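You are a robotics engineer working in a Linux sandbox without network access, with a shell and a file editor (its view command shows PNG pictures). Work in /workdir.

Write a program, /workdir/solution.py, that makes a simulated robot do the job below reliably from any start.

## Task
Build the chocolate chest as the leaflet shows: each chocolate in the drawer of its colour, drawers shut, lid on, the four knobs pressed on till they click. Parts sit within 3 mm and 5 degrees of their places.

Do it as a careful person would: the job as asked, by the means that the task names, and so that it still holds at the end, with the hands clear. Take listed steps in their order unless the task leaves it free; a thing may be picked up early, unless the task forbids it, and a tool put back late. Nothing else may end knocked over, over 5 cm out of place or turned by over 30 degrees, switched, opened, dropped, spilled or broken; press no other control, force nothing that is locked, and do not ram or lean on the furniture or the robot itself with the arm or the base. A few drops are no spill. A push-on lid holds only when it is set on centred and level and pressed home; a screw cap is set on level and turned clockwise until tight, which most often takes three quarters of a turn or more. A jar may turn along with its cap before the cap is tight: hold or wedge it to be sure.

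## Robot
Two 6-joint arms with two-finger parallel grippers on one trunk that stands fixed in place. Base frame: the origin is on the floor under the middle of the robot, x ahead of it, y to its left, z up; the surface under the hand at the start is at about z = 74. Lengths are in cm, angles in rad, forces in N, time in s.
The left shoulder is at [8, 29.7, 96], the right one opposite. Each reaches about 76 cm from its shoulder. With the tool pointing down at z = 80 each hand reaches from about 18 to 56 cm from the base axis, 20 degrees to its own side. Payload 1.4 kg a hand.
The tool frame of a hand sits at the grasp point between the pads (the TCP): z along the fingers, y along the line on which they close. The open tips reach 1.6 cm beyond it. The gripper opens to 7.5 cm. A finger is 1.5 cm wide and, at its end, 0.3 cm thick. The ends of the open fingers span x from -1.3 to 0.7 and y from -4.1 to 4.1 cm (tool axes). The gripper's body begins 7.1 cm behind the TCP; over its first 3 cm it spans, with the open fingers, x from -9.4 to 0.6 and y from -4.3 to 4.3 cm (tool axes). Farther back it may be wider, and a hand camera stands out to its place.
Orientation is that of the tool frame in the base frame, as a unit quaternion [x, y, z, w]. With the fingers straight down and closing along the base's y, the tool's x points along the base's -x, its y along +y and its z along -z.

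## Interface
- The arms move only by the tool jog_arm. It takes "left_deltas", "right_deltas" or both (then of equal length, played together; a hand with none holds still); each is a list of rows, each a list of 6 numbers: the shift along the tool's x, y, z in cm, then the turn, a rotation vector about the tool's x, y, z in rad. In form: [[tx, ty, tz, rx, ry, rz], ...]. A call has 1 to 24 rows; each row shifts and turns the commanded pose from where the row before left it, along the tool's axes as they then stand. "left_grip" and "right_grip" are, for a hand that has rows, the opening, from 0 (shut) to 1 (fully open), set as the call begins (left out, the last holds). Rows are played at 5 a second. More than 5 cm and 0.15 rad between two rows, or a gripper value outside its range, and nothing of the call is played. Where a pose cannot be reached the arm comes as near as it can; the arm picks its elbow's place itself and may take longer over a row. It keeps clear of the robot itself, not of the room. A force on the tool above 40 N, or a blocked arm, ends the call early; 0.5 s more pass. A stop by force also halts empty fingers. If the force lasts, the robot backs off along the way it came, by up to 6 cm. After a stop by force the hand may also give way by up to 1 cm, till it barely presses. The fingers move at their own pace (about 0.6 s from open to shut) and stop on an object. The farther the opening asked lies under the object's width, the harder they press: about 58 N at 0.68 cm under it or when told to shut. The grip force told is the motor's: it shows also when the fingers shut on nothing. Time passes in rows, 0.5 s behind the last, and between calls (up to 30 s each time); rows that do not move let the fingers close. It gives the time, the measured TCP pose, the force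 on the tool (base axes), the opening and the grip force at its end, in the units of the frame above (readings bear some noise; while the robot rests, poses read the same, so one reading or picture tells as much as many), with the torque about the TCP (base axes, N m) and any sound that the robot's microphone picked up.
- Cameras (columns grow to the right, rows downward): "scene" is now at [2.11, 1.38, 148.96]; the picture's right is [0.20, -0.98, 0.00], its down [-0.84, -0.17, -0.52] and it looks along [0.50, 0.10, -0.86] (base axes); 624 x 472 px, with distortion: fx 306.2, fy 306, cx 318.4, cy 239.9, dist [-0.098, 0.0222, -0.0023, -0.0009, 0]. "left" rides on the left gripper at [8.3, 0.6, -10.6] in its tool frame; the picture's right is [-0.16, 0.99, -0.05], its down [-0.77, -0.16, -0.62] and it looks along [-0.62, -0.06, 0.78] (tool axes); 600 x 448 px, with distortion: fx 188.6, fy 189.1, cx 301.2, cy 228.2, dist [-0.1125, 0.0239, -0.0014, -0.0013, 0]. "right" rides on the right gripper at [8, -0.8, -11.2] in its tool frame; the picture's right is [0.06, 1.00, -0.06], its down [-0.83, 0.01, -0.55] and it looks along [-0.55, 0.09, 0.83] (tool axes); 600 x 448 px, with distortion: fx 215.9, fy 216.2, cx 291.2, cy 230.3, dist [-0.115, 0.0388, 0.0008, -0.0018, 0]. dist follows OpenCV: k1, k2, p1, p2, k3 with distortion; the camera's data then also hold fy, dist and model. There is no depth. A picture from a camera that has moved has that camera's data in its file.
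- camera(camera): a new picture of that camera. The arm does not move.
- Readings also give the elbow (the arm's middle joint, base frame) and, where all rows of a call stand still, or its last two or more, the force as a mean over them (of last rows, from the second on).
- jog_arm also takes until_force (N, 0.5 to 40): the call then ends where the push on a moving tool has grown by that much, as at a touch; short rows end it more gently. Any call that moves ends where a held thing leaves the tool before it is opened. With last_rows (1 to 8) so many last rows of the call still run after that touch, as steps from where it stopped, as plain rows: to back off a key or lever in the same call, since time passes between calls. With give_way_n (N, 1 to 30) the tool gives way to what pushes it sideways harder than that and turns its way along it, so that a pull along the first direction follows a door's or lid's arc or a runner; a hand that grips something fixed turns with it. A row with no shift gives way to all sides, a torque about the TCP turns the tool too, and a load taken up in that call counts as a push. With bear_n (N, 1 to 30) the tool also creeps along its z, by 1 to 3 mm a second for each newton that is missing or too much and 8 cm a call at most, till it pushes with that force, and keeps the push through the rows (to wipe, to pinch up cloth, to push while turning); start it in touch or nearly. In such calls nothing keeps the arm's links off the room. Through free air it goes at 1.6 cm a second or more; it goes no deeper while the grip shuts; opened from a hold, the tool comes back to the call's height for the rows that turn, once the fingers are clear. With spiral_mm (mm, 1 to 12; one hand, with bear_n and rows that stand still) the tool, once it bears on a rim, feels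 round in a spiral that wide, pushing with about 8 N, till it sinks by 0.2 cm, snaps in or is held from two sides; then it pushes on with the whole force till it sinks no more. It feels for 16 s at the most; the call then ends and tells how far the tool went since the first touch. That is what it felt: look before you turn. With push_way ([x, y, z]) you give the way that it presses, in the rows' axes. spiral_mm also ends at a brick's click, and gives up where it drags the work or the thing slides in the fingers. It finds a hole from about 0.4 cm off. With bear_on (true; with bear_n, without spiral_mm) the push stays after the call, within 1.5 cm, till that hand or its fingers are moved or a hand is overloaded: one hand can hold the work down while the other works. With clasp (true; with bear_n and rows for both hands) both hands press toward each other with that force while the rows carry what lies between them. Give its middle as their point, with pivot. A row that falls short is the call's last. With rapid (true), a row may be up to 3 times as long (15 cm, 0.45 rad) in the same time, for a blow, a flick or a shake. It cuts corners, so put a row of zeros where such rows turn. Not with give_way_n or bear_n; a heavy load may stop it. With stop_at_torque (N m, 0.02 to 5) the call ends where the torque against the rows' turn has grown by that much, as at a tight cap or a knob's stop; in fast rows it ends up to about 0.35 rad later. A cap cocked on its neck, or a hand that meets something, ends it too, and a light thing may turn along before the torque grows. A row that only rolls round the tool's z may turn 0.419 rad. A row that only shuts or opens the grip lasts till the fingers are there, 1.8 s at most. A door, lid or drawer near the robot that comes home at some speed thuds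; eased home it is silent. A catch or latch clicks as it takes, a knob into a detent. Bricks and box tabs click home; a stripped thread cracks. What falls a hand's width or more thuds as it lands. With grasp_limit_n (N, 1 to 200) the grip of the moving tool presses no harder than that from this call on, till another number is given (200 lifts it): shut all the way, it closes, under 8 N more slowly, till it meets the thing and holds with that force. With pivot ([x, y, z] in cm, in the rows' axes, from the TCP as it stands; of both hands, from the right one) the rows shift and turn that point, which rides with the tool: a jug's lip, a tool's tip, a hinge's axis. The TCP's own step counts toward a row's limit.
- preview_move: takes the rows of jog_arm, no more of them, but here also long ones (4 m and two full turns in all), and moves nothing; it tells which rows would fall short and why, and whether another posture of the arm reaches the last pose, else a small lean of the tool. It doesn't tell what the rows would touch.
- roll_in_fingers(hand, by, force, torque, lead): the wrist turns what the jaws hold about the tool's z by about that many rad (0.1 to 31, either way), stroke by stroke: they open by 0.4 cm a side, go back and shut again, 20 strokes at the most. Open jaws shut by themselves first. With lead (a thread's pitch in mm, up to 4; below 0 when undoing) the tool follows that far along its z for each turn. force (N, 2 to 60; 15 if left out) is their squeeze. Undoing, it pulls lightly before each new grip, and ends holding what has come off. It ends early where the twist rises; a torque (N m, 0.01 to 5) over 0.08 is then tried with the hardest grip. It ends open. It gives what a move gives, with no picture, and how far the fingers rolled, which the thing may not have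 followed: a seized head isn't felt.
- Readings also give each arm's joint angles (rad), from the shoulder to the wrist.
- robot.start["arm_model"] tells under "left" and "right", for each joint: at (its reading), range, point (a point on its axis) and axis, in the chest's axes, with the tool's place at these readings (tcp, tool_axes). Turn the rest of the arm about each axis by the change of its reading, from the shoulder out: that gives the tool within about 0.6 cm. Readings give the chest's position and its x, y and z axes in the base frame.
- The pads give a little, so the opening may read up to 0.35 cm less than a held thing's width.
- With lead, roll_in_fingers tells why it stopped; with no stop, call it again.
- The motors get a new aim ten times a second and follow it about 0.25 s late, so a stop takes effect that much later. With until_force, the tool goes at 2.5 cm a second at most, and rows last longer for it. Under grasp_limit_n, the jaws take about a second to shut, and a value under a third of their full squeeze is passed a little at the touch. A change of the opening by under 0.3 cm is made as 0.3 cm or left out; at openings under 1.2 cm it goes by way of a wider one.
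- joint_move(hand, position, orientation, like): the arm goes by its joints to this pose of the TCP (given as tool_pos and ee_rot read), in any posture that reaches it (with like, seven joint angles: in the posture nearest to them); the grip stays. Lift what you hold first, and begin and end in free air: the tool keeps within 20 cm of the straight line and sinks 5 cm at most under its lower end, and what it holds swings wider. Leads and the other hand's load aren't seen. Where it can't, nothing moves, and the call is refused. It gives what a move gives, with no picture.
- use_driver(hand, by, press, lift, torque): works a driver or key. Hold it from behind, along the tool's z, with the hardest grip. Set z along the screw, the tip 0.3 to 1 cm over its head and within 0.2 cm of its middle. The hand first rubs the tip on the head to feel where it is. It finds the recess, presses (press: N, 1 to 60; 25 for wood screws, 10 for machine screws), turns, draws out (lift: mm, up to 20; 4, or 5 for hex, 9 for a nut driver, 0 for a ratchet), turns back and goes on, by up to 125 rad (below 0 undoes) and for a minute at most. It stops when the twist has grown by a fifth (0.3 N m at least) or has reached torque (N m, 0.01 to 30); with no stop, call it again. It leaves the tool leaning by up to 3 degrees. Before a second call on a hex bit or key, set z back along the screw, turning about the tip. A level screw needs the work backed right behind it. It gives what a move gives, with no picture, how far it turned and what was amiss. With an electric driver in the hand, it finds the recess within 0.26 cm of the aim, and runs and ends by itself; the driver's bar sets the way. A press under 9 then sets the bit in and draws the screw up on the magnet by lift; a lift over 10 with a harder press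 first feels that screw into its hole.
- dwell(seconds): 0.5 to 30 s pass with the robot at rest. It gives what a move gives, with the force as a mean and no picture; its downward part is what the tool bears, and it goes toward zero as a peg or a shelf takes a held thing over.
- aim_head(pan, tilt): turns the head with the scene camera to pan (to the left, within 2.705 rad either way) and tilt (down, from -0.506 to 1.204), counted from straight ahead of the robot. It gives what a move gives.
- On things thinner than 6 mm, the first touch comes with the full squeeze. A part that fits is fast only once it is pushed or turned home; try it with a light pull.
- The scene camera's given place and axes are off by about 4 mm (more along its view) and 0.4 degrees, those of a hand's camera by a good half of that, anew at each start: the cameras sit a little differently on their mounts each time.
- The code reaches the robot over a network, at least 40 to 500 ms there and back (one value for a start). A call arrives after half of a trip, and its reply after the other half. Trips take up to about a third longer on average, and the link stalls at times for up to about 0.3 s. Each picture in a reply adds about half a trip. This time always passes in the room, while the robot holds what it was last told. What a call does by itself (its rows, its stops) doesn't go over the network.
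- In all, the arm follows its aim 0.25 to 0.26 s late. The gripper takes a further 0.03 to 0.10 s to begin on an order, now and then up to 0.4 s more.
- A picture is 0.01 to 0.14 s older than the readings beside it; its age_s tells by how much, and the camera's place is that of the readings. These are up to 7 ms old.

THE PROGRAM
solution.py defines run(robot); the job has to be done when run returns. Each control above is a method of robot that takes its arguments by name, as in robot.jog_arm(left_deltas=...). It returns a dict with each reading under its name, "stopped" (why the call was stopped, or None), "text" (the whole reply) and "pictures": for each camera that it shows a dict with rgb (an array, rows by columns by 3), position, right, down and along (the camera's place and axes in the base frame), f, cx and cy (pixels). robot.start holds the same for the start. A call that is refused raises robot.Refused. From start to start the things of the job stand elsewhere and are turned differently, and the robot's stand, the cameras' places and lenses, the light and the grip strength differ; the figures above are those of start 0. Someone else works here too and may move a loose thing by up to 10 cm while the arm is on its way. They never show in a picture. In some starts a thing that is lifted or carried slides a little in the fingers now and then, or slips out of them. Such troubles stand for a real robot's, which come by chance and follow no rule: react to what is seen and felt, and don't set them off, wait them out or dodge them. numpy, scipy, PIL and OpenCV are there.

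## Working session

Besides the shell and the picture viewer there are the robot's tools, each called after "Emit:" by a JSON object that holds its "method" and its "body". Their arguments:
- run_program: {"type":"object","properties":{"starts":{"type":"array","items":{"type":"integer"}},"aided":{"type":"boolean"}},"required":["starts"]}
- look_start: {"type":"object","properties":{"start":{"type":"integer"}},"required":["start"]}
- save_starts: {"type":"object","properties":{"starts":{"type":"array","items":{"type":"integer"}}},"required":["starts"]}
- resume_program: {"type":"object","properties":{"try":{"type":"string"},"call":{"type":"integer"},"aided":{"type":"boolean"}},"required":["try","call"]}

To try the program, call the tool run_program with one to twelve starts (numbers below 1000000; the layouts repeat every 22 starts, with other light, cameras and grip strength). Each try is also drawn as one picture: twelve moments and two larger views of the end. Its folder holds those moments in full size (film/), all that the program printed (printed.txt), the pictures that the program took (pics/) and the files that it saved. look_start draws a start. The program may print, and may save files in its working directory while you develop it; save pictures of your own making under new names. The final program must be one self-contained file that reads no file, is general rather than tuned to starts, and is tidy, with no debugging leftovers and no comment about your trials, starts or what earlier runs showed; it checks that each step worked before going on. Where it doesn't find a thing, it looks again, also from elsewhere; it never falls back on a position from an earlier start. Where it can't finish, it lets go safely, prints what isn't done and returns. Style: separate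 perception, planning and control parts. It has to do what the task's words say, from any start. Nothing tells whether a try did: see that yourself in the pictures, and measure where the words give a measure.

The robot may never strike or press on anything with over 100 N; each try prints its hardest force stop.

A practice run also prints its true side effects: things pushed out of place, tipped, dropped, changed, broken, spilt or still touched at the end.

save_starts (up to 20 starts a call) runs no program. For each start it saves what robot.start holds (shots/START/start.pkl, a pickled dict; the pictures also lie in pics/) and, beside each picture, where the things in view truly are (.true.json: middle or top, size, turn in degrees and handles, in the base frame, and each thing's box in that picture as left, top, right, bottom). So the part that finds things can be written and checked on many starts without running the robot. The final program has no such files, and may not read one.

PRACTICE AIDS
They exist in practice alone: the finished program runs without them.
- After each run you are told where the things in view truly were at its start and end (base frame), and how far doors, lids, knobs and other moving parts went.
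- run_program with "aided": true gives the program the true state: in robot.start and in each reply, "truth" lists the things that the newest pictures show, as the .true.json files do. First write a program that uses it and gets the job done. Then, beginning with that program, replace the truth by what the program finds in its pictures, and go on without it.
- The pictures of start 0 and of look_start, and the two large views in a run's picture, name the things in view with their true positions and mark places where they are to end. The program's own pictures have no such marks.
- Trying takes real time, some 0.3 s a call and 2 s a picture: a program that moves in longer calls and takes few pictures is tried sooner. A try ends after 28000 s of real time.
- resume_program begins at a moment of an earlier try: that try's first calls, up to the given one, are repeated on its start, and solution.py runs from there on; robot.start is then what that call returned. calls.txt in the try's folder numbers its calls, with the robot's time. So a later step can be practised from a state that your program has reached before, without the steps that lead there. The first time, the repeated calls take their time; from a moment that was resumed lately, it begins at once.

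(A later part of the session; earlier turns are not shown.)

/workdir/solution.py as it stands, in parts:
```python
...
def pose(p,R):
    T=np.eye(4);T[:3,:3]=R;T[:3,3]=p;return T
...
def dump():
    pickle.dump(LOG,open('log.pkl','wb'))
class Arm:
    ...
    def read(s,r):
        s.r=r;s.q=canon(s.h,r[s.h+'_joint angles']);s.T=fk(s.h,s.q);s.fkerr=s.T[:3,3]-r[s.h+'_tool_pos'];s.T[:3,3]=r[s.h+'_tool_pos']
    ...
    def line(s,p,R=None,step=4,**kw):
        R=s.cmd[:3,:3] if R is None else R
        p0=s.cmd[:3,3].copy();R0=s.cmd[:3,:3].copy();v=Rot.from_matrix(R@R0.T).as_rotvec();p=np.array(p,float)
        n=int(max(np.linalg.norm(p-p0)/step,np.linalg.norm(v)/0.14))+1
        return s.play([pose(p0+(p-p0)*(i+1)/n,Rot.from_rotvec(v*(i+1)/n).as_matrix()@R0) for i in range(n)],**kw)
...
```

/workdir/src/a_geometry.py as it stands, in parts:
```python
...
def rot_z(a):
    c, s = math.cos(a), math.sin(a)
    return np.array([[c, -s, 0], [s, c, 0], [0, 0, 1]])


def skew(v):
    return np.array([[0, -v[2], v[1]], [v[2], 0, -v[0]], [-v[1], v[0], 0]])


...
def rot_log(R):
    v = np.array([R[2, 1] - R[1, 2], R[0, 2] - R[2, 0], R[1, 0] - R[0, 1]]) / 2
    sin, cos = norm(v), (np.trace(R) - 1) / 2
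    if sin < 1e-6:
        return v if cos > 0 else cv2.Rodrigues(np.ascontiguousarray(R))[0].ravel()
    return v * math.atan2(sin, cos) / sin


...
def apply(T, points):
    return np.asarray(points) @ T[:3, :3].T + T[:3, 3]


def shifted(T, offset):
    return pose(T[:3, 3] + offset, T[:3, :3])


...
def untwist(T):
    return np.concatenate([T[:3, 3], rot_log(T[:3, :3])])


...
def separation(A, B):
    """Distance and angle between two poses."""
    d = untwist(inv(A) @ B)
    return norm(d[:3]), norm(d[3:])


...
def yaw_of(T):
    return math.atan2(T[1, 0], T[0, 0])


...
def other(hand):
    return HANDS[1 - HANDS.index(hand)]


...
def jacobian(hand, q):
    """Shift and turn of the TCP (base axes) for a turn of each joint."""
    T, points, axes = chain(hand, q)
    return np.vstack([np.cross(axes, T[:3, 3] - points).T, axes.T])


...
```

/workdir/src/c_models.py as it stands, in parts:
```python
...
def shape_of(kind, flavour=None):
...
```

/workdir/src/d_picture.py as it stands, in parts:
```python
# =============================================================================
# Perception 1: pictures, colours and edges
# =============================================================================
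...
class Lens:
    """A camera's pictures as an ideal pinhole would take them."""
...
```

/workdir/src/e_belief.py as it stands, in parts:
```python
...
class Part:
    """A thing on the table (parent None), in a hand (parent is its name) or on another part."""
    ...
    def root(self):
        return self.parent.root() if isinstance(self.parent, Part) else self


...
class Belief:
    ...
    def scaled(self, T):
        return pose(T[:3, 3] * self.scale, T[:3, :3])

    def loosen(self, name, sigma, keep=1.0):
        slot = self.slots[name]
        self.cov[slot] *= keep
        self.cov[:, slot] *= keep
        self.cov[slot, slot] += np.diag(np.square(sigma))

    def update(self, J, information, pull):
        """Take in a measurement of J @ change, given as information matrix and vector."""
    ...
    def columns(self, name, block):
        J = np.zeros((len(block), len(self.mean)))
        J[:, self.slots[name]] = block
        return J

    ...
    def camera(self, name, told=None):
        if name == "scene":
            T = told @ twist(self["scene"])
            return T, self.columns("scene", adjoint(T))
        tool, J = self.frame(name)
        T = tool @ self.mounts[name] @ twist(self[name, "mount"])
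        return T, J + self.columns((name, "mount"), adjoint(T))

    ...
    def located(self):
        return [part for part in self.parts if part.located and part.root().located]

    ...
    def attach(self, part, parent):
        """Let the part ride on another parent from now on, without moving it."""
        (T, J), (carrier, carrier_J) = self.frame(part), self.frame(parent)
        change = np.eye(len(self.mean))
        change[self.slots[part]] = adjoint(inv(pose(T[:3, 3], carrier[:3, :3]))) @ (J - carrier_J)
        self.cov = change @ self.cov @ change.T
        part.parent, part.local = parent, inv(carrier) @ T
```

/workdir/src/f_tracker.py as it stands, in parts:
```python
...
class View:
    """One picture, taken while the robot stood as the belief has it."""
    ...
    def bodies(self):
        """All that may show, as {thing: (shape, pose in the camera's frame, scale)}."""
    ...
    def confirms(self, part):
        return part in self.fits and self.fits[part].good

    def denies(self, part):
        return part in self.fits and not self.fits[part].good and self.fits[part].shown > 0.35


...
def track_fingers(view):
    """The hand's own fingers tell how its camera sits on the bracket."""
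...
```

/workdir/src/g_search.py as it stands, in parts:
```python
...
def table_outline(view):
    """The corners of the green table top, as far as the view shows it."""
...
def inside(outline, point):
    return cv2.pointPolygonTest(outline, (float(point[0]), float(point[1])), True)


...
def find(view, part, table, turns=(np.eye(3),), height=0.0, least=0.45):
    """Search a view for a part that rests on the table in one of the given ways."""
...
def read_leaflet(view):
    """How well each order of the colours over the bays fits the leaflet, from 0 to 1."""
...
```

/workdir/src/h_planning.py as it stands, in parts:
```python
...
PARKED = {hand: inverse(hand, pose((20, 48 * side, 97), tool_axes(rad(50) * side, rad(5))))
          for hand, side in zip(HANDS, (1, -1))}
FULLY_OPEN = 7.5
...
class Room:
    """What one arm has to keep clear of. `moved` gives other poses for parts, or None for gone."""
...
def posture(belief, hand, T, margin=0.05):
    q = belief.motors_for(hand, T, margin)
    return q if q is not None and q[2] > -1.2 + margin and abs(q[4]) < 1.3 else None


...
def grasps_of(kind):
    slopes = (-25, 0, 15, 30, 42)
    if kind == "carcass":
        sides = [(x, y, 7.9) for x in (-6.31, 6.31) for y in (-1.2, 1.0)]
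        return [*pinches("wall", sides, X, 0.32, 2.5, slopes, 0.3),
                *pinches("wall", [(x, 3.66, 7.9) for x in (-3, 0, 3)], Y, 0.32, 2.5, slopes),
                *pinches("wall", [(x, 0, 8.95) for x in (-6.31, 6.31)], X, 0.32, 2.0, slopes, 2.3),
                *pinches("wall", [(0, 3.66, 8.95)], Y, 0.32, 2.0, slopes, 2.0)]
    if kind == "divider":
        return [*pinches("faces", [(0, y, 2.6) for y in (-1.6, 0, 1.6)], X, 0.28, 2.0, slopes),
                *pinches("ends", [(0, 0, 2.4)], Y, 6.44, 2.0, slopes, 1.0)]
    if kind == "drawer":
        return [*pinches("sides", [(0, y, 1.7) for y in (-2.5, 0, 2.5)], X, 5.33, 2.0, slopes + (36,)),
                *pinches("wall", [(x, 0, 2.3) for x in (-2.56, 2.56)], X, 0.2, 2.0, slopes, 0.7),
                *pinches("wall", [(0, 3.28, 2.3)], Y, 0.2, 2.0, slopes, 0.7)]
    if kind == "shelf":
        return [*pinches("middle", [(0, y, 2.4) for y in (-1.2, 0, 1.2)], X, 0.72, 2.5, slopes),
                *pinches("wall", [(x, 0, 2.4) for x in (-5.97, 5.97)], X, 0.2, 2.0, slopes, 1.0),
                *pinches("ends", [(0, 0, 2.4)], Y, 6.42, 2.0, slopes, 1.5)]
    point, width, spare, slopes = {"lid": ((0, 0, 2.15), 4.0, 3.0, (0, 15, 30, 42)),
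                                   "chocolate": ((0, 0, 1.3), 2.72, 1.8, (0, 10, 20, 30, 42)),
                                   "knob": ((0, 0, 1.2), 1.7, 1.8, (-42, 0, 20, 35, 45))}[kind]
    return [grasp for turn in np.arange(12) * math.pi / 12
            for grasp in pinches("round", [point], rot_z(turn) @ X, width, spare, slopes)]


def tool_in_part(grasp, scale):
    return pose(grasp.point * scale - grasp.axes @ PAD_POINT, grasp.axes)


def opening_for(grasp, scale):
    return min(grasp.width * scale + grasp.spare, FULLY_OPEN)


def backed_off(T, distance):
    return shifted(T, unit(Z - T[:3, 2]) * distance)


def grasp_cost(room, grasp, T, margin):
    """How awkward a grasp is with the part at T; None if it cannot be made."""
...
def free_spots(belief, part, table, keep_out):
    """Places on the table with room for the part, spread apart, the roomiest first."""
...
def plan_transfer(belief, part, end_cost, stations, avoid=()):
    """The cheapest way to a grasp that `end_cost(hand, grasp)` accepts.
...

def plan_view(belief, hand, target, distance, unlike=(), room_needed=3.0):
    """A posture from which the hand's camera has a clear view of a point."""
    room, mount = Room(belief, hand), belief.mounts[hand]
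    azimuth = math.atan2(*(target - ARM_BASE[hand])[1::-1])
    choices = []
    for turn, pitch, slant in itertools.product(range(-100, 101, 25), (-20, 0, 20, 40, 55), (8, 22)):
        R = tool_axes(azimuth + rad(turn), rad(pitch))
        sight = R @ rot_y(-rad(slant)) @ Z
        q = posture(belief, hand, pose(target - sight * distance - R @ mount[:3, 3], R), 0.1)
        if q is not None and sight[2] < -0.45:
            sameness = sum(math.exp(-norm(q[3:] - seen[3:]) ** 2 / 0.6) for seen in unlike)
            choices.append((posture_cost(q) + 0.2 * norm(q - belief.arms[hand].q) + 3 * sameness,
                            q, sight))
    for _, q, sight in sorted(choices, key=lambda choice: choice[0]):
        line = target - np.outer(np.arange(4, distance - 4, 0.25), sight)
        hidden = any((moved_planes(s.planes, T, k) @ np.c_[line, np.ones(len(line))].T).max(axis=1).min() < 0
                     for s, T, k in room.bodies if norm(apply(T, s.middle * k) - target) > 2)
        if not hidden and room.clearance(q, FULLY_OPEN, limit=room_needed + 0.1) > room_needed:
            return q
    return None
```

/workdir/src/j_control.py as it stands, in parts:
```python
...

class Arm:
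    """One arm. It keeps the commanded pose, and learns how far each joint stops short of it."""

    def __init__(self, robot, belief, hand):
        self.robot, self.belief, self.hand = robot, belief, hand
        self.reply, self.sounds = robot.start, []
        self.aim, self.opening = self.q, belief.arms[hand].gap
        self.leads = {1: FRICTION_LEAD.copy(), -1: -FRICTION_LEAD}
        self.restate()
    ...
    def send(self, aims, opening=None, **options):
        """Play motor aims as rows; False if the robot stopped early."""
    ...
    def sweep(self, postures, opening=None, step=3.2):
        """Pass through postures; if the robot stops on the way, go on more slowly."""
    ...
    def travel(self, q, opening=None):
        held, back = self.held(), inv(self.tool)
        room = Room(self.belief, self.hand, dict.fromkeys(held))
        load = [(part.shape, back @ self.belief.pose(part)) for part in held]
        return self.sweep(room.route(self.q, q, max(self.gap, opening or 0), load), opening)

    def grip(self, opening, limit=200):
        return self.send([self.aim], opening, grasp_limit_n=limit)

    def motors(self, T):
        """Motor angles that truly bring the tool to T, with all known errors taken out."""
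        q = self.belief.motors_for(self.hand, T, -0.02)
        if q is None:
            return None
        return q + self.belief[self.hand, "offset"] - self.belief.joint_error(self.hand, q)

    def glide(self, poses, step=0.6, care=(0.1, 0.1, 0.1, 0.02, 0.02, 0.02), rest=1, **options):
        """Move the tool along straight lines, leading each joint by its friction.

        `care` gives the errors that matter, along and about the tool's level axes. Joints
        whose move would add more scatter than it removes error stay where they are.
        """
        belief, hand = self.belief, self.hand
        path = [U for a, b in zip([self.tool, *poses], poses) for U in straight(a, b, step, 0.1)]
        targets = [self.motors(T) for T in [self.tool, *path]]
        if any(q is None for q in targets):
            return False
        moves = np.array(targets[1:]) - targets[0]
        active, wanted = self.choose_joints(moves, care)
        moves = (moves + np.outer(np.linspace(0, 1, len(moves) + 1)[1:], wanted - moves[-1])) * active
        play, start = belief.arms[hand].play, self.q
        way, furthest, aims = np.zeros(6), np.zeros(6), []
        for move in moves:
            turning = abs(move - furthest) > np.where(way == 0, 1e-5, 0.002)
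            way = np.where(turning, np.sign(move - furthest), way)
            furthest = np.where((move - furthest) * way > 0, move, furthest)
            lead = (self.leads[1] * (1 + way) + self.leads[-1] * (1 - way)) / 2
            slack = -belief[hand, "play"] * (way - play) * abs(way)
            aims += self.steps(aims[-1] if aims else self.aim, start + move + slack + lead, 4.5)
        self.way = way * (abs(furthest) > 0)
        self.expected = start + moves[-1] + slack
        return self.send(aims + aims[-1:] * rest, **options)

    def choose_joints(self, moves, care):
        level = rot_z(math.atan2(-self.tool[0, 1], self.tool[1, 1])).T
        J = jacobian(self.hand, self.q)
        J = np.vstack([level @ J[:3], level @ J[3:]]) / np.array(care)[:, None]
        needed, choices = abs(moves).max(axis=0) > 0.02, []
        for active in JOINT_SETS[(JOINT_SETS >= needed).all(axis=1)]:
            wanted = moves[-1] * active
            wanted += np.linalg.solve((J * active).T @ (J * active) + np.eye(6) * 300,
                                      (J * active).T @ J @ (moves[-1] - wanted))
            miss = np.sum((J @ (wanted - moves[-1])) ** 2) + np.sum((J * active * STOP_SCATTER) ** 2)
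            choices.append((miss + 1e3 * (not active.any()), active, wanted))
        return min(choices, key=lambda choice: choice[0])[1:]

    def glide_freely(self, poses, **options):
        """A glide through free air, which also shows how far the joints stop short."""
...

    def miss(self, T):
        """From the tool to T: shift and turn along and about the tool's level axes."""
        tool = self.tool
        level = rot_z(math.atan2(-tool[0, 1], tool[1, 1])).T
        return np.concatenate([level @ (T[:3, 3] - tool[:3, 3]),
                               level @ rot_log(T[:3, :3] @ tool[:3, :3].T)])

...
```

```bash
cd /workdir && python3 - <<'E'
p='/workdir/src/j_control.py';s=open(p).read()
s=s.replace('''class Arm:''','''def gauge(tool, points, axes, tolerance):
    """The matrix that turns a shift and turn of the tool into errors of points that it carries.

    The errors are taken along `axes`, in units of `tolerance`.
    """
    return np.vstack([np.c_[axes.T, -axes.T @ skew(point - tool[:3, 3])] / np.reshape(tolerance, (-1, 1))
                      for point in points] + [np.eye(6)[3:] / 0.06])


def tool_gauge(tool, tolerance):
    return gauge(tool, apply(tool, [(0, -2, 1), (0, 2, 1), (-1, 0, -1)]), np.eye(3), tolerance)


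class Arm:''')
s=s.replace("care=(0.1, 0.1, 0.1, 0.02, 0.02, 0.02), rest","care=None, rest")
s=s.replace('''        `care` gives the errors that matter, along and about the tool's level axes. Joints
        whose move would add more scatter than it removes error stay where they are.''','''        `care` is a gauge of the errors that matter. Joints whose move would add more scatter
        than it removes error stay where they are.''')
s=s.replace('''        level = rot_z(math.atan2(-self.tool[0, 1], self.tool[1, 1])).T
        J = jacobian(self.hand, self.q)
        J = np.vstack([level @ J[:3], level @ J[3:]]) / np.array(care)[:, None]
''','''        J = (tool_gauge(self.tool, 0.1) if care is None else care) @ jacobian(
            self.hand, self.q + moves[-1] + self.belief[self.hand, "offset"])
''')
a=s.index('    def miss(self, T)')
s=s[:a]+'''    def miss(self, T, care):
        """The largest error by a gauge, between the tool and T."""
        tool = self.tool
        return abs(care @ np.r_[T[:3, 3] - tool[:3, 3], rot_log(T[:3, :3] @ tool[:3, :3].T)]).max()

    def trim(self, T, care, tries=4):
        """Correct by the readings till the tool is at T, as the gauge has it."""
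        for _ in range(tries):
            if self.miss(T, care) < 1 or not self.glide_freely([T], step=1.0, care=care):
                break
        return self.miss(T, care) < 1
'''
s=s.replace("        self.expected = start + moves[-1] + slack\n","")
open(p,'w').write(s)
p='/workdir/src/h_planning.py';s=open(p).read()
s=s.replace('''unlike=(), room_needed=3.0):
    """A posture from which the hand's camera has a clear view of a point."""''','''unlike=(), room_needed=3.0, along=None):
    """A posture from which the hand's camera sees a point, if wanted roughly along a line."""''')
s=s.replace("if q is not None and sight[2] < -0.45:","if q is not None and sight[2] < -0.45 and (along is None or abs(sight @ along) > 0.5):")
s+='''

def work_zone(home, scale):
    """Points that cover the ground needed under and in front of the chest."""
    spots = np.mgrid[-9:9.1:1.5, -14:6.1:1, 0:1].reshape(3, -1).T
    return apply(home, spots * scale)[:, :2]


def in_the_way(belief, carcass, home):
    zone = work_zone(home, belief.scale)
    return [part for part in belief.located() if part.root() is not carcass and norm(
        apply(belief.pose(part), part.shape.skin[::7] * belief.scale)[:, None, :2] - zone, axis=2).min() < 1]


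def plan_home(belief, carcass, table):
    """Where to build: within reach of both hands, the open front toward the left shoulder."""
    choices = []
    for reach, bearing in itertools.product((39, 41, 43), np.radians(range(-58, -24, 4))):
        spot = ARM_BASE["left"] * (1, 1, 0) + rot_z(bearing)[:, 0] * reach + Z * belief.table
        home = pose(spot, rot_z(bearing - QUARTER))
        cost = (sum(9 if part.kind == "stand" else 1 for part in in_the_way(belief, carcass, home))
                + 0.1 * abs(reach - 41) + 0.3 * max(0, norm((spot - ARM_BASE["right"])[:2]) - 44)
                + 0.5 * abs(bearing + 0.75)
                + max(0, 3 - min(inside(table, corner) for corner in apply(home, carcass.shape.boxes[0]))))
        choices.append((cost, home))
    return min(choices, key=lambda choice: choice[0])[1]
'''
open(p,'w').write(s)
E
cat > src/k_skills.py <<'E'


# =============================================================================
# Skills: looking, picking up and setting down
# =============================================================================

SQUEEZE = {"chocolate": 5.0, "sides": 14.0, "ends": 10.0}
OVERVIEW = dict(pan=0.25, tilt=0.95)


class Trouble(Exception):
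    """A step did not work out; it may be tried again."""


class Worker:
    def __init__(self, robot):
        self.robot, self.belief = robot, Belief(robot.start)
        self.lenses = {hand: Lens(robot.start["pictures"][hand]) for hand in HANDS}
        self.arms = {hand: Arm(robot, self.belief, hand) for hand in HANDS}
        add = self.belief.add_part
        self.carcass, self.lid, self.shelf = add("carcass"), add("lid"), add("shelf")
        self.drawers = {flavour: add("drawer", flavour) for flavour in FLAVOURS}
        self.divider, self.stand = add("divider"), add("stand")
        self.chocolates = {flavour: add("chocolate", flavour) for flavour in FLAVOURS}
        self.knobs = [add("knob") for _ in BAYS]
        self.table, self.home, self.calibrated, self.failed_grasps = None, None, set(), []

    # Looking

    def view(self, camera):
        shot = self.robot.camera(camera=camera)["pictures"][camera]
        if camera not in self.lenses:
            self.lenses[camera] = Lens(shot)
        return View(self.belief, camera, self.lenses[camera], shot)

    def look(self, arm, *focus):
        view = self.view(arm.hand)
        track(view, focus)
        return view

    def search(self, view):
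        """Look in a view for all parts whose place is not known."""
        for part in self.belief.parts:
            if part.located or part is self.stand:
                continue
            if part is self.divider and not self.stand.located:
                if find(view, part, self.table, height=STAND_FLOOR):
                    self.place_stand()
            else:
                find(view, part, self.table)

    def place_stand(self):
        T = self.divider.local
        self.belief.put(self.stand, None, pose(T[:3, 3] * (1, 1, 0), rot_z(yaw_of(T))), np.zeros(6))

    def survey(self):
        view = self.view("scene")
        if self.table is None:
            self.table = table_outline(view)
        loose = [part for part in self.belief.located() if part.parent is None]
        track(view, loose)
        for part in loose:
            if view.denies(part) and view.fits[part].shown > 0.8:
                part.located = False
        self.search(view)
        return view

    def locate(self, part):
        """Look for a part till it is found: from the head, then from the hands."""
        if part.located:
            return
        self.park()
        self.survey()
        for x, y in ((55, 10), (55, 35), (35, 45), (30, 15), (35, -15), (55, -15)):
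            if part.located:
                return
            arm = self.use("left" if y > 0 else "right")
            q = plan_view(self.belief, arm.hand, np.array([x, y, self.belief.table]), 28)
            if q is not None and arm.travel(q):
                self.search(self.look(arm))
        if not part.located:
            raise Trouble(f"the {part.name} is not to be seen")

    def park(self, hands=HANDS):
        for hand in hands:
            if abs(self.arms[hand].q - PARKED[hand]).max() > 0.1:
                self.arms[hand].travel(PARKED[hand])

    def use(self, hand):
        self.park([other(hand)])
        if hand not in self.calibrated:
            self.calibrated.add(hand)
            self.calibrate(self.arms[hand])
        return self.arms[hand]

    def calibrate(self, arm):
        """Look at the large parts from unlike postures, which shows the arm's own errors."""
        belief, seen = self.belief, []
        track_fingers(self.view(arm.hand))
        targets = sorted((part for part in belief.located() if part.shape.radius > 4), key=lambda part: (
            norm(belief.pose(part)[:2, 3] - (42, ARM_BASE[arm.hand][1] / 2)) - 4 * part.shape.radius))
        for distance, room_needed in ((30, 7), (26, 5), (22, 3.5), (20, 3), (20, 3)):
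            for part in targets:
                middle = apply(belief.pose(part), Z * part.shape.high[2] * 0.8)
                q = plan_view(belief, arm.hand, middle, distance, seen, room_needed)
                if q is not None:
                    seen.append(q)
                    arm.travel(q, FULLY_OPEN)
                    track_fingers(self.look(arm))
                    break

    def inspect(self, part, distance=18, along=None, unlike=()):
        """A close look at a part, with the nearer hand."""
        middle = apply(self.belief.pose(part), part.shape.middle)
        arm = self.use("left" if middle[1] > -8 else "right")
        q = plan_view(self.belief, arm.hand, middle, distance, unlike, 1.5, along)
        if q is not None:
            arm.travel(q, FULLY_OPEN)
        return self.look(arm, part)

    # Handling

    def pick(self, part, hand, grasp):
        belief, arm = self.belief, self.use(hand)
        planned, opening = belief.pose(part), opening_for(grasp, belief.scale)
        for distance in (7, 2.5):
            target = belief.pose(part) @ tool_in_part(grasp, belief.scale)
            q = posture(belief, hand, backed_off(target, distance), 0.01)
            if q is None:
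                continue
            arm.travel(q, opening)
            if self.look(arm, part).denies(part):
                part.located = False
                raise Trouble(f"the {part.name} is not where it was")
            if (np.array(separation(planned, belief.pose(part))) > (1.5, 0.25)).any():
                raise Trouble(f"the {part.name} lies otherwise than planned for")
        if part is self.divider and part.local[2, 3] > STAND_FLOOR / 2 and part.parent is None:
            self.place_stand()
        target = belief.pose(part) @ tool_in_part(grasp, belief.scale)
        if separation(arm.tool, target)[0] > 5 or not (
                arm.trim(target, tool_gauge(target, 0.1)) or arm.miss(target, tool_gauge(target, 0.25)) < 1):
            self.failed_grasps.append((hand, grasp))
            raise Trouble(f"the hand does not get to the {part.name}")
        arm.grip(0, SQUEEZE.get(part.kind, SQUEEZE.get(grasp.style, 200)))
        self.take_hold(arm, part, grasp)
        lifts = [shifted(arm.tool, Z * height) for height in (2.5, 1.8, 1.0)]
        arm.glide([T for T in lifts if arm.motors(T) is not None][:1] or [arm.tool], step=0.8)
        self.check_hold(arm, part, self.look(arm, part))

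    def take_hold(self, arm, part, grasp):
        """The pads centre the part and lay its faces flat against them."""
        belief = self.belief
        belief.attach(part, arm.hand)
        belief.loosen(part, (0.06, 0.3, 0.06, 0.08, 0.02, 0.08))
        lever, closing = part.local[:3, :3] @ grasp.point * belief.scale, part.local[:3, :3] @ grasp.axes[:, 1]
        J = np.array([[*Y, *np.cross(lever, Y)], [0, 0, 0, *X], [0, 0, 0, *Z]])
        error = np.r_[PAD_MIDDLE - part.local[1, 3] - lever[1], np.cross(closing, Y)[::2]]
        information = np.diag(np.array([0.04, 0.025, 0.025]) ** -2)
        belief.update(belief.columns(part, J), information, information @ error)
        arm.grasp = grasp

    def check_hold(self, arm, part, view):
        if arm.gap < arm.grasp.width * self.belief.scale - 0.7 and part is not self.lid or view.denies(part):
            part.located, part.parent = False, None
            arm.grip(opening_for(arm.grasp, self.belief.scale))
            raise Trouble(f"the {part.name} is not in the hand")

    def let_go(self, arm, part, parent, local, spare=None):
        self.belief.put(part, parent, local, (ON_TABLE if parent is None else ANY_WAY) * 0.12)
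        arm.grip(min(arm.gap + (spare or arm.grasp.spare), FULLY_OPEN))
        for distance in (3, 2):
            if arm.glide([backed_off(arm.tool, distance)], step=1.0):
                break

    def set_down(self, arm, part, T):
        belief = self.belief
        for height in (2.0, 1.2, 0.6):
            q = posture(belief, arm.hand, shifted(T, Z * height) @ inv(part.local), 0.01)
            if q is not None:
                arm.travel(q)
                break
        self.check_hold(arm, part, self.look(arm, part))
        above = shifted(T, Z * 0.4) @ inv(part.local)
        arm.trim(above, gauge(above, apply(T, part.shape.boxes[0]), np.eye(3), (0.3, 0.3, 0.12)))
        arm.glide([shifted(above, -Z * 0.55)], step=0.3)
        now = belief.pose(part)
        self.let_go(arm, part, None, pose((*now[:2, 3], T[2, 3] - belief.table),
                                          rot_z(yaw_of(now @ inv(T))) @ T[:3, :3]))
        if self.look(arm, part).denies(part):
            part.located = False

    def stations(self, part):
        belief = self.belief
        zone = work_zone(self.home, belief.scale)[:0 if part is self.carcass else None]
        yaws = np.arange(12) * math.pi / 6
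        return [(pose((*spot, belief.table), rot_z(yaw)), cost)
                for spot, cost in free_spots(belief, part, self.table, zone) for yaw in yaws]

    def fetch(self, part, end_cost):
        """Get a part into a hand with a grasp that `end_cost` accepts; gives the arm."""
        for _ in range(5):
            self.locate(part)
            if part.kind == "drawer" and part.facing < FACING_SURE:
                self.inspect(part, along=self.belief.pose(part)[:3, 1])
            leg = plan_transfer(self.belief, part, end_cost, self.stations(part), self.failed_grasps)
            if leg is None:
                raise Trouble(f"no way to grasp the {part.name}")
            hand, grasp, station = leg
            self.pick(part, hand, grasp)
            if station is None:
                return self.arms[hand]
            self.set_down(self.arms[hand], part, station)
        raise Trouble(f"the {part.name} does not come to hand")

    def move(self, part, places):
        """Move a part over the table to one of some places (pose, cost)."""
        rooms = {(hand, i): Room(self.belief, hand, {part: T}, False)
                 for hand in HANDS for i, (T, _) in enumerate(places)}

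        def best_place(hand, grasp):
            for i, (T, toll) in enumerate(places):
                cost = grasp_cost(rooms[hand, i], grasp, T, 0.1)
                if cost is not None:
                    return cost + toll, T
            return None, None

        arm = self.fetch(part, lambda hand, grasp: best_place(hand, grasp)[0])
        self.set_down(arm, part, best_place(arm.hand, arm.grasp)[1])
E
cat > src/m_job.py <<'E'


# =============================================================================
# The job
# =============================================================================

class Builder(Worker):
    def prepare(self):
        for hand in HANDS:
            self.arms[hand].sweep([PARKED[hand]])
        self.robot.aim_head(**OVERVIEW)
        votes = read_leaflet(self.survey())
        self.order = max(votes, key=votes.get)
        self.use("left")

    def bring_home(self):
        self.locate(self.carcass)
        if self.home is None:
            self.home = plan_home(self.belief, self.carcass, self.table)
        self.home[2, 3] = self.belief.table
        for part in in_the_way(self.belief, self.carcass, self.home):
            self.move(part, self.stations(part))
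        if (np.array(separation(self.belief.pose(self.carcass), self.home)) > (2.5, 0.15)).any():
            self.move(self.carcass, [(self.home, 0)])

    def attempt(self, step, *args, tries=4):
        for _ in range(tries):
            try:
                return step(*args)
            except Trouble as trouble:
                print(trouble)
        raise Trouble("giving up")
E
cat > dev/hooks.py <<'E'

import pickle,os,time,sys,traceback
class Spy:
    def __init__(s,robot):s.r=robot;s.start=robot.start;s.Refused=robot.Refused;s.n=0;s.clock=robot.start.get('clock',0);s.truth=None
    def __getattr__(s,k):
        if k.startswith('__'):raise AttributeError(k)
        def f(**kw):
            s.n+=1
            try:r=getattr(s.r,k)(**kw)
            except s.Refused as e:log('REFUSED',k,e);raise
            s.clock=r.get('clock',s.clock);s.truth=r.get('truth',s.truth)
            if r.get('stopped'):log('STOP',r['stopped'][:150])
            extra=[l for l in r['text'].split('\n') if l and not l.startswith(('clock','left','right','chest','head'))]
            if extra and k!='camera' and not r.get('stopped'):log('TEXT',' | '.join(extra)[:260])
            return r
        return f
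SPY=None
def log(*a):
    with open('log.txt','a') as f:print('[%d %.0fs]'%(SPY.n,SPY.clock),*[round(float(x),2) if isinstance(x,(float,np.floating)) else x for x in a],file=f)
def mm(T):return (untwist(T)*([10]*3+[57.3]*3)).round(1)
_track=track
def track(view,focus=(),**kw):
    B=view.belief;C0=view.camera()[0];before={p:p.local.copy() for p in focus}
    _track(view,focus,**kw)
    if view.name!='scene':
        log('look',view.name[0],mm(inv(C0)@view.camera()[0]),sum(f.good for f in view.fits.values()),*['| %s %s'%(p.name,'%d %.2f %.2f %.2f %s'%(f.good,f.support,f.fill,f.shown,mm(inv(before[p])@p.local)) if (f:=view.fits.get(p)) else 'unseen') for p in focus])
    os.makedirs('ov',exist_ok=True)
    placed=view.bodies()
    pickle.dump((view.name,view.lens.gain,view.told,inv(view.camera()[0])@pose(Z*(B.table+MAT)),B.arms[view.name].gap if view.name!='scene' else 0,
        [((k.kind,k.flavour) if isinstance(k,Part) else k,T,s,view.confirms(k),k in view.fits,k in focus) for k,(sh,T,s) in placed.items() if isinstance(k,Part) or k==view.name]),open('ov/%03d.pkl'%SPY.n,'wb'))
def wrap_method(cls,name,pre=None,post=None):
    f=getattr(cls,name)
    def g(s,*a,**k):
        if pre:pre(s,*a,**k)
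        r=f(s,*a,**k)
        if post:post(s,r,*a,**k)
        return r
    g.__name__=name;setattr(cls,name,g)
wrap_method(Worker,'pick',lambda s,p,h,g:log('PICK',p.name,h,g.style,g.point,g.pitch,'at',s.belief.pose(p)[:2,3].round(),round(math.degrees(yaw_of(s.belief.pose(p))))))
wrap_method(Worker,'take_hold',lambda s,a,p,g:log('gap',a.gap,'of',g.width*s.belief.scale,a.reply[a.hand+'_grasp_force'],'force',a.force))
wrap_method(Worker,'set_down',lambda s,a,p,T:log('SETDOWN',p.name,T[:2,3].round(),round(math.degrees(yaw_of(T)))))
wrap_method(Worker,'survey',None,lambda s,r:log('SURVEY missing',[p.name for p in s.belief.parts if not p.located]))
_print=print
def print(*a,**k):
    if 'file' not in k:log('PRINT',*a)
    _print(*a,**k)
def checkpoint(job,name):
    for a in job.arms.values():a.robot=None
    job.robot=None;job.arms['left'].robot=SPY;job.arms['left'].send([job.arms['left'].aim]);job.arms['left'].robot=None
    class P(pickle.Pickler):
        def persistent_id(s,o):
            return o.__name__ if isinstance(o,type) and globals().get(o.__name__) is o and o.__module__==Part.__module__ else None
    f='/workdir/ck/%.1f_%.2f.pkl'%(SPY.clock,job.arms['left'].reply['left_tool_pos'][0]);P(open(f,'wb')).dump((job,name,SPY.n))
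    job.robot=SPY
    for a in job.arms.values():a.robot=SPY
    log('CHECKPOINT',name);_print('ck',name,SPY.n)
def restore(robot):
    import glob
    class U(pickle.Unpickler):
        def persistent_load(s,n):return globals()[n]
    key=lambda f:(lambda c,x:abs(c-robot.start['clock'])+5*abs(x-robot.start['left_tool_pos'][0]))(*map(float,os.path.basename(f)[:-4].split('_')))
    f=min(sorted(glob.glob('/workdir/ck/*.pkl'),key=os.path.getmtime)[::-1],key=key);job,name,SPY.n=U(open(f,'rb')).load();log('RESTORED',f,name,key(f))
    job.robot=SPY
    for a in job.arms.values():a.robot=SPY
    for p in job.belief.parts:p.shape=shape_of(p.kind,p.flavour)
    return job,name
def run(robot):
    global SPY
    SPY=Spy(robot);t0=time.process_time()
    job,name=restore(robot) if robot.start.get('clock',0)>1 else (Builder(SPY),None)
    try:experiment(job,name)
    except Exception:
        log(traceback.format_exc());_print(traceback.format_exc()[-700:])
    _print('cpu %.0f calls %d'%(time.process_time()-t0,SPY.n))
E
cat > dev/x1.py <<'E'
def experiment(job,name):
    job.prepare();log(job.order,job.belief.scale,job.belief.table)
    job.attempt(job.bring_home)
    log('home err',mm(inv(job.home)@job.belief.pose(job.carcass)))
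    checkpoint(job,'home')
    def ok(hand,g):
        if hand=='left' and g.style=='faces' and g.pitch>=30:return grasp_cost(Room(job.belief,hand,{job.divider:None},False),g,job.home@job.belief.scaled(SEATS['divider']),0.1)
    job.attempt(job.fetch,job.divider,ok)
    checkpoint(job,'divider held')
E
cat > tools/build.sh <<'E'
#!/bin/sh
cd /workdir; mkdir -p ck
if [ -n "$1" ]; then (echo 'import os;os.environ["OPENBLAS_NUM_THREADS"]="1"'; cat src/*.py dev/aid.py dev/hooks.py dev/$1.py) > solution.py; else cat src/*.py > solution.py; fi
python3 -m py_compile solution.py && wc -l solution.py
E
chmod +x tools/build.sh; tools/build.sh x1
```

```text
2129 solution.py
```

Emit:
{"method": "run_program", "body": {"starts": [0]}}

```text
start 0: the program ran to its end; ended at 178 s after 101 calls; force stops 0; side effects: none; picture: runs/010_start0/film.png
truly, at the start (base frame, cm): chest carcass middle [50.6, 8.3, 78.6], turned 124.0 degrees; gold divider middle [64.2, 48.1, 76.4], turned -6.0 degrees; white shelf insert middle [51.2, 55.6, 75.9], turned -113.0 degrees; gold bow lid middle [52.1, -21.5, 75.6], turned 166.0 degrees; red paper drawer middle [64.4, 26.1, 75.7], turned -115.0 degrees; red foil chocolate middle [63.4, -7.0, 75.2], turned -81.0 degrees; purple paper drawer middle [51.9, 42.6, 75.7], turned 68.0 degrees; purple foil chocolate middle [58.6, 21.2, 75.2], turned -68.0 degrees; green paper drawer middle [49.4, 22.2, 75.7], turned -105.0 degrees; green foil chocolate middle [31.7, 33.2, 75.2], turned 94.0 degrees; blue paper drawer middle [66.4, 36.7, 75.7], turned 83.0 degrees; blue foil chocolate middle [63.3, 7.7, 75.2], turned 151.0 degrees; gold drawer knob middle [38.7, 13.2, 75.0], turned 74.0 degrees; gold drawer knob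 middle [69.9, 19.5, 75.0], turned -83.0 degrees; gold drawer knob middle [51.7, 28.5, 75.0], turned -90.0 degrees; gold drawer knob middle [31.8, -1.9, 75.0], turned -34.0 degrees
truly, at the end (base frame, cm): chest carcass middle [34.3, -0.2, 78.6], turned -136.0 degrees; gold divider middle [59.4, 48.9, 74.2], turned -16.0 degrees; white shelf insert middle [51.2, 55.6, 75.9], turned -113.0 degrees; gold bow lid middle [52.1, -21.5, 75.6], turned 166.0 degrees; red paper drawer middle [64.4, 26.1, 75.7], turned -115.0 degrees; red foil chocolate middle [63.4, -7.0, 75.2], turned -81.0 degrees; purple paper drawer middle [51.9, 42.6, 75.7], turned 68.0 degrees; purple foil chocolate middle [58.6, 21.2, 75.2], turned -68.0 degrees; green paper drawer middle [49.4, 22.2, 75.7], turned -105.0 degrees; green foil chocolate middle [31.7, 33.2, 75.2], turned 94.0 degrees; blue paper drawer middle [66.4, 36.7, 75.7], turned 83.0 degrees; blue foil chocolate middle [63.3, 7.7, 75.2], turned 151.0 degrees; gold drawer knob middle [38.7, 13.2, 75.0], turned 74.0 degrees; gold drawer knob middle [69.9, 19.5, 75.0], turned -83.0 degrees; gold drawer knob middle [51.7, 28.5, 75.0], turned -90.0 degrees; gold drawer knob middle [37.8, 22.0, 75.0], turned -34.0 degrees
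ck home 75
the divider is not in the hand
the divider lies otherwise than planned for
the divider is not where it was
the divider is not where it was
Traceback (most recent call last):
  File "solution.py", line 2117, in run
    try:experiment(job,name)
        ~~~~~~~~~~^^^^^^^^^^
  File "solution.py", line 2128, in experiment
    job.attempt(job.fetch,job.divider,ok)
    ~~~~~~~~~~~^^^^^^^^^^^^^^^^^^^^^^^^^^
  File "solution.py", line 2010, in attempt
    raise Trouble("giving up")
<run_path>.Trouble: giving up

cpu 13 calls 101
```

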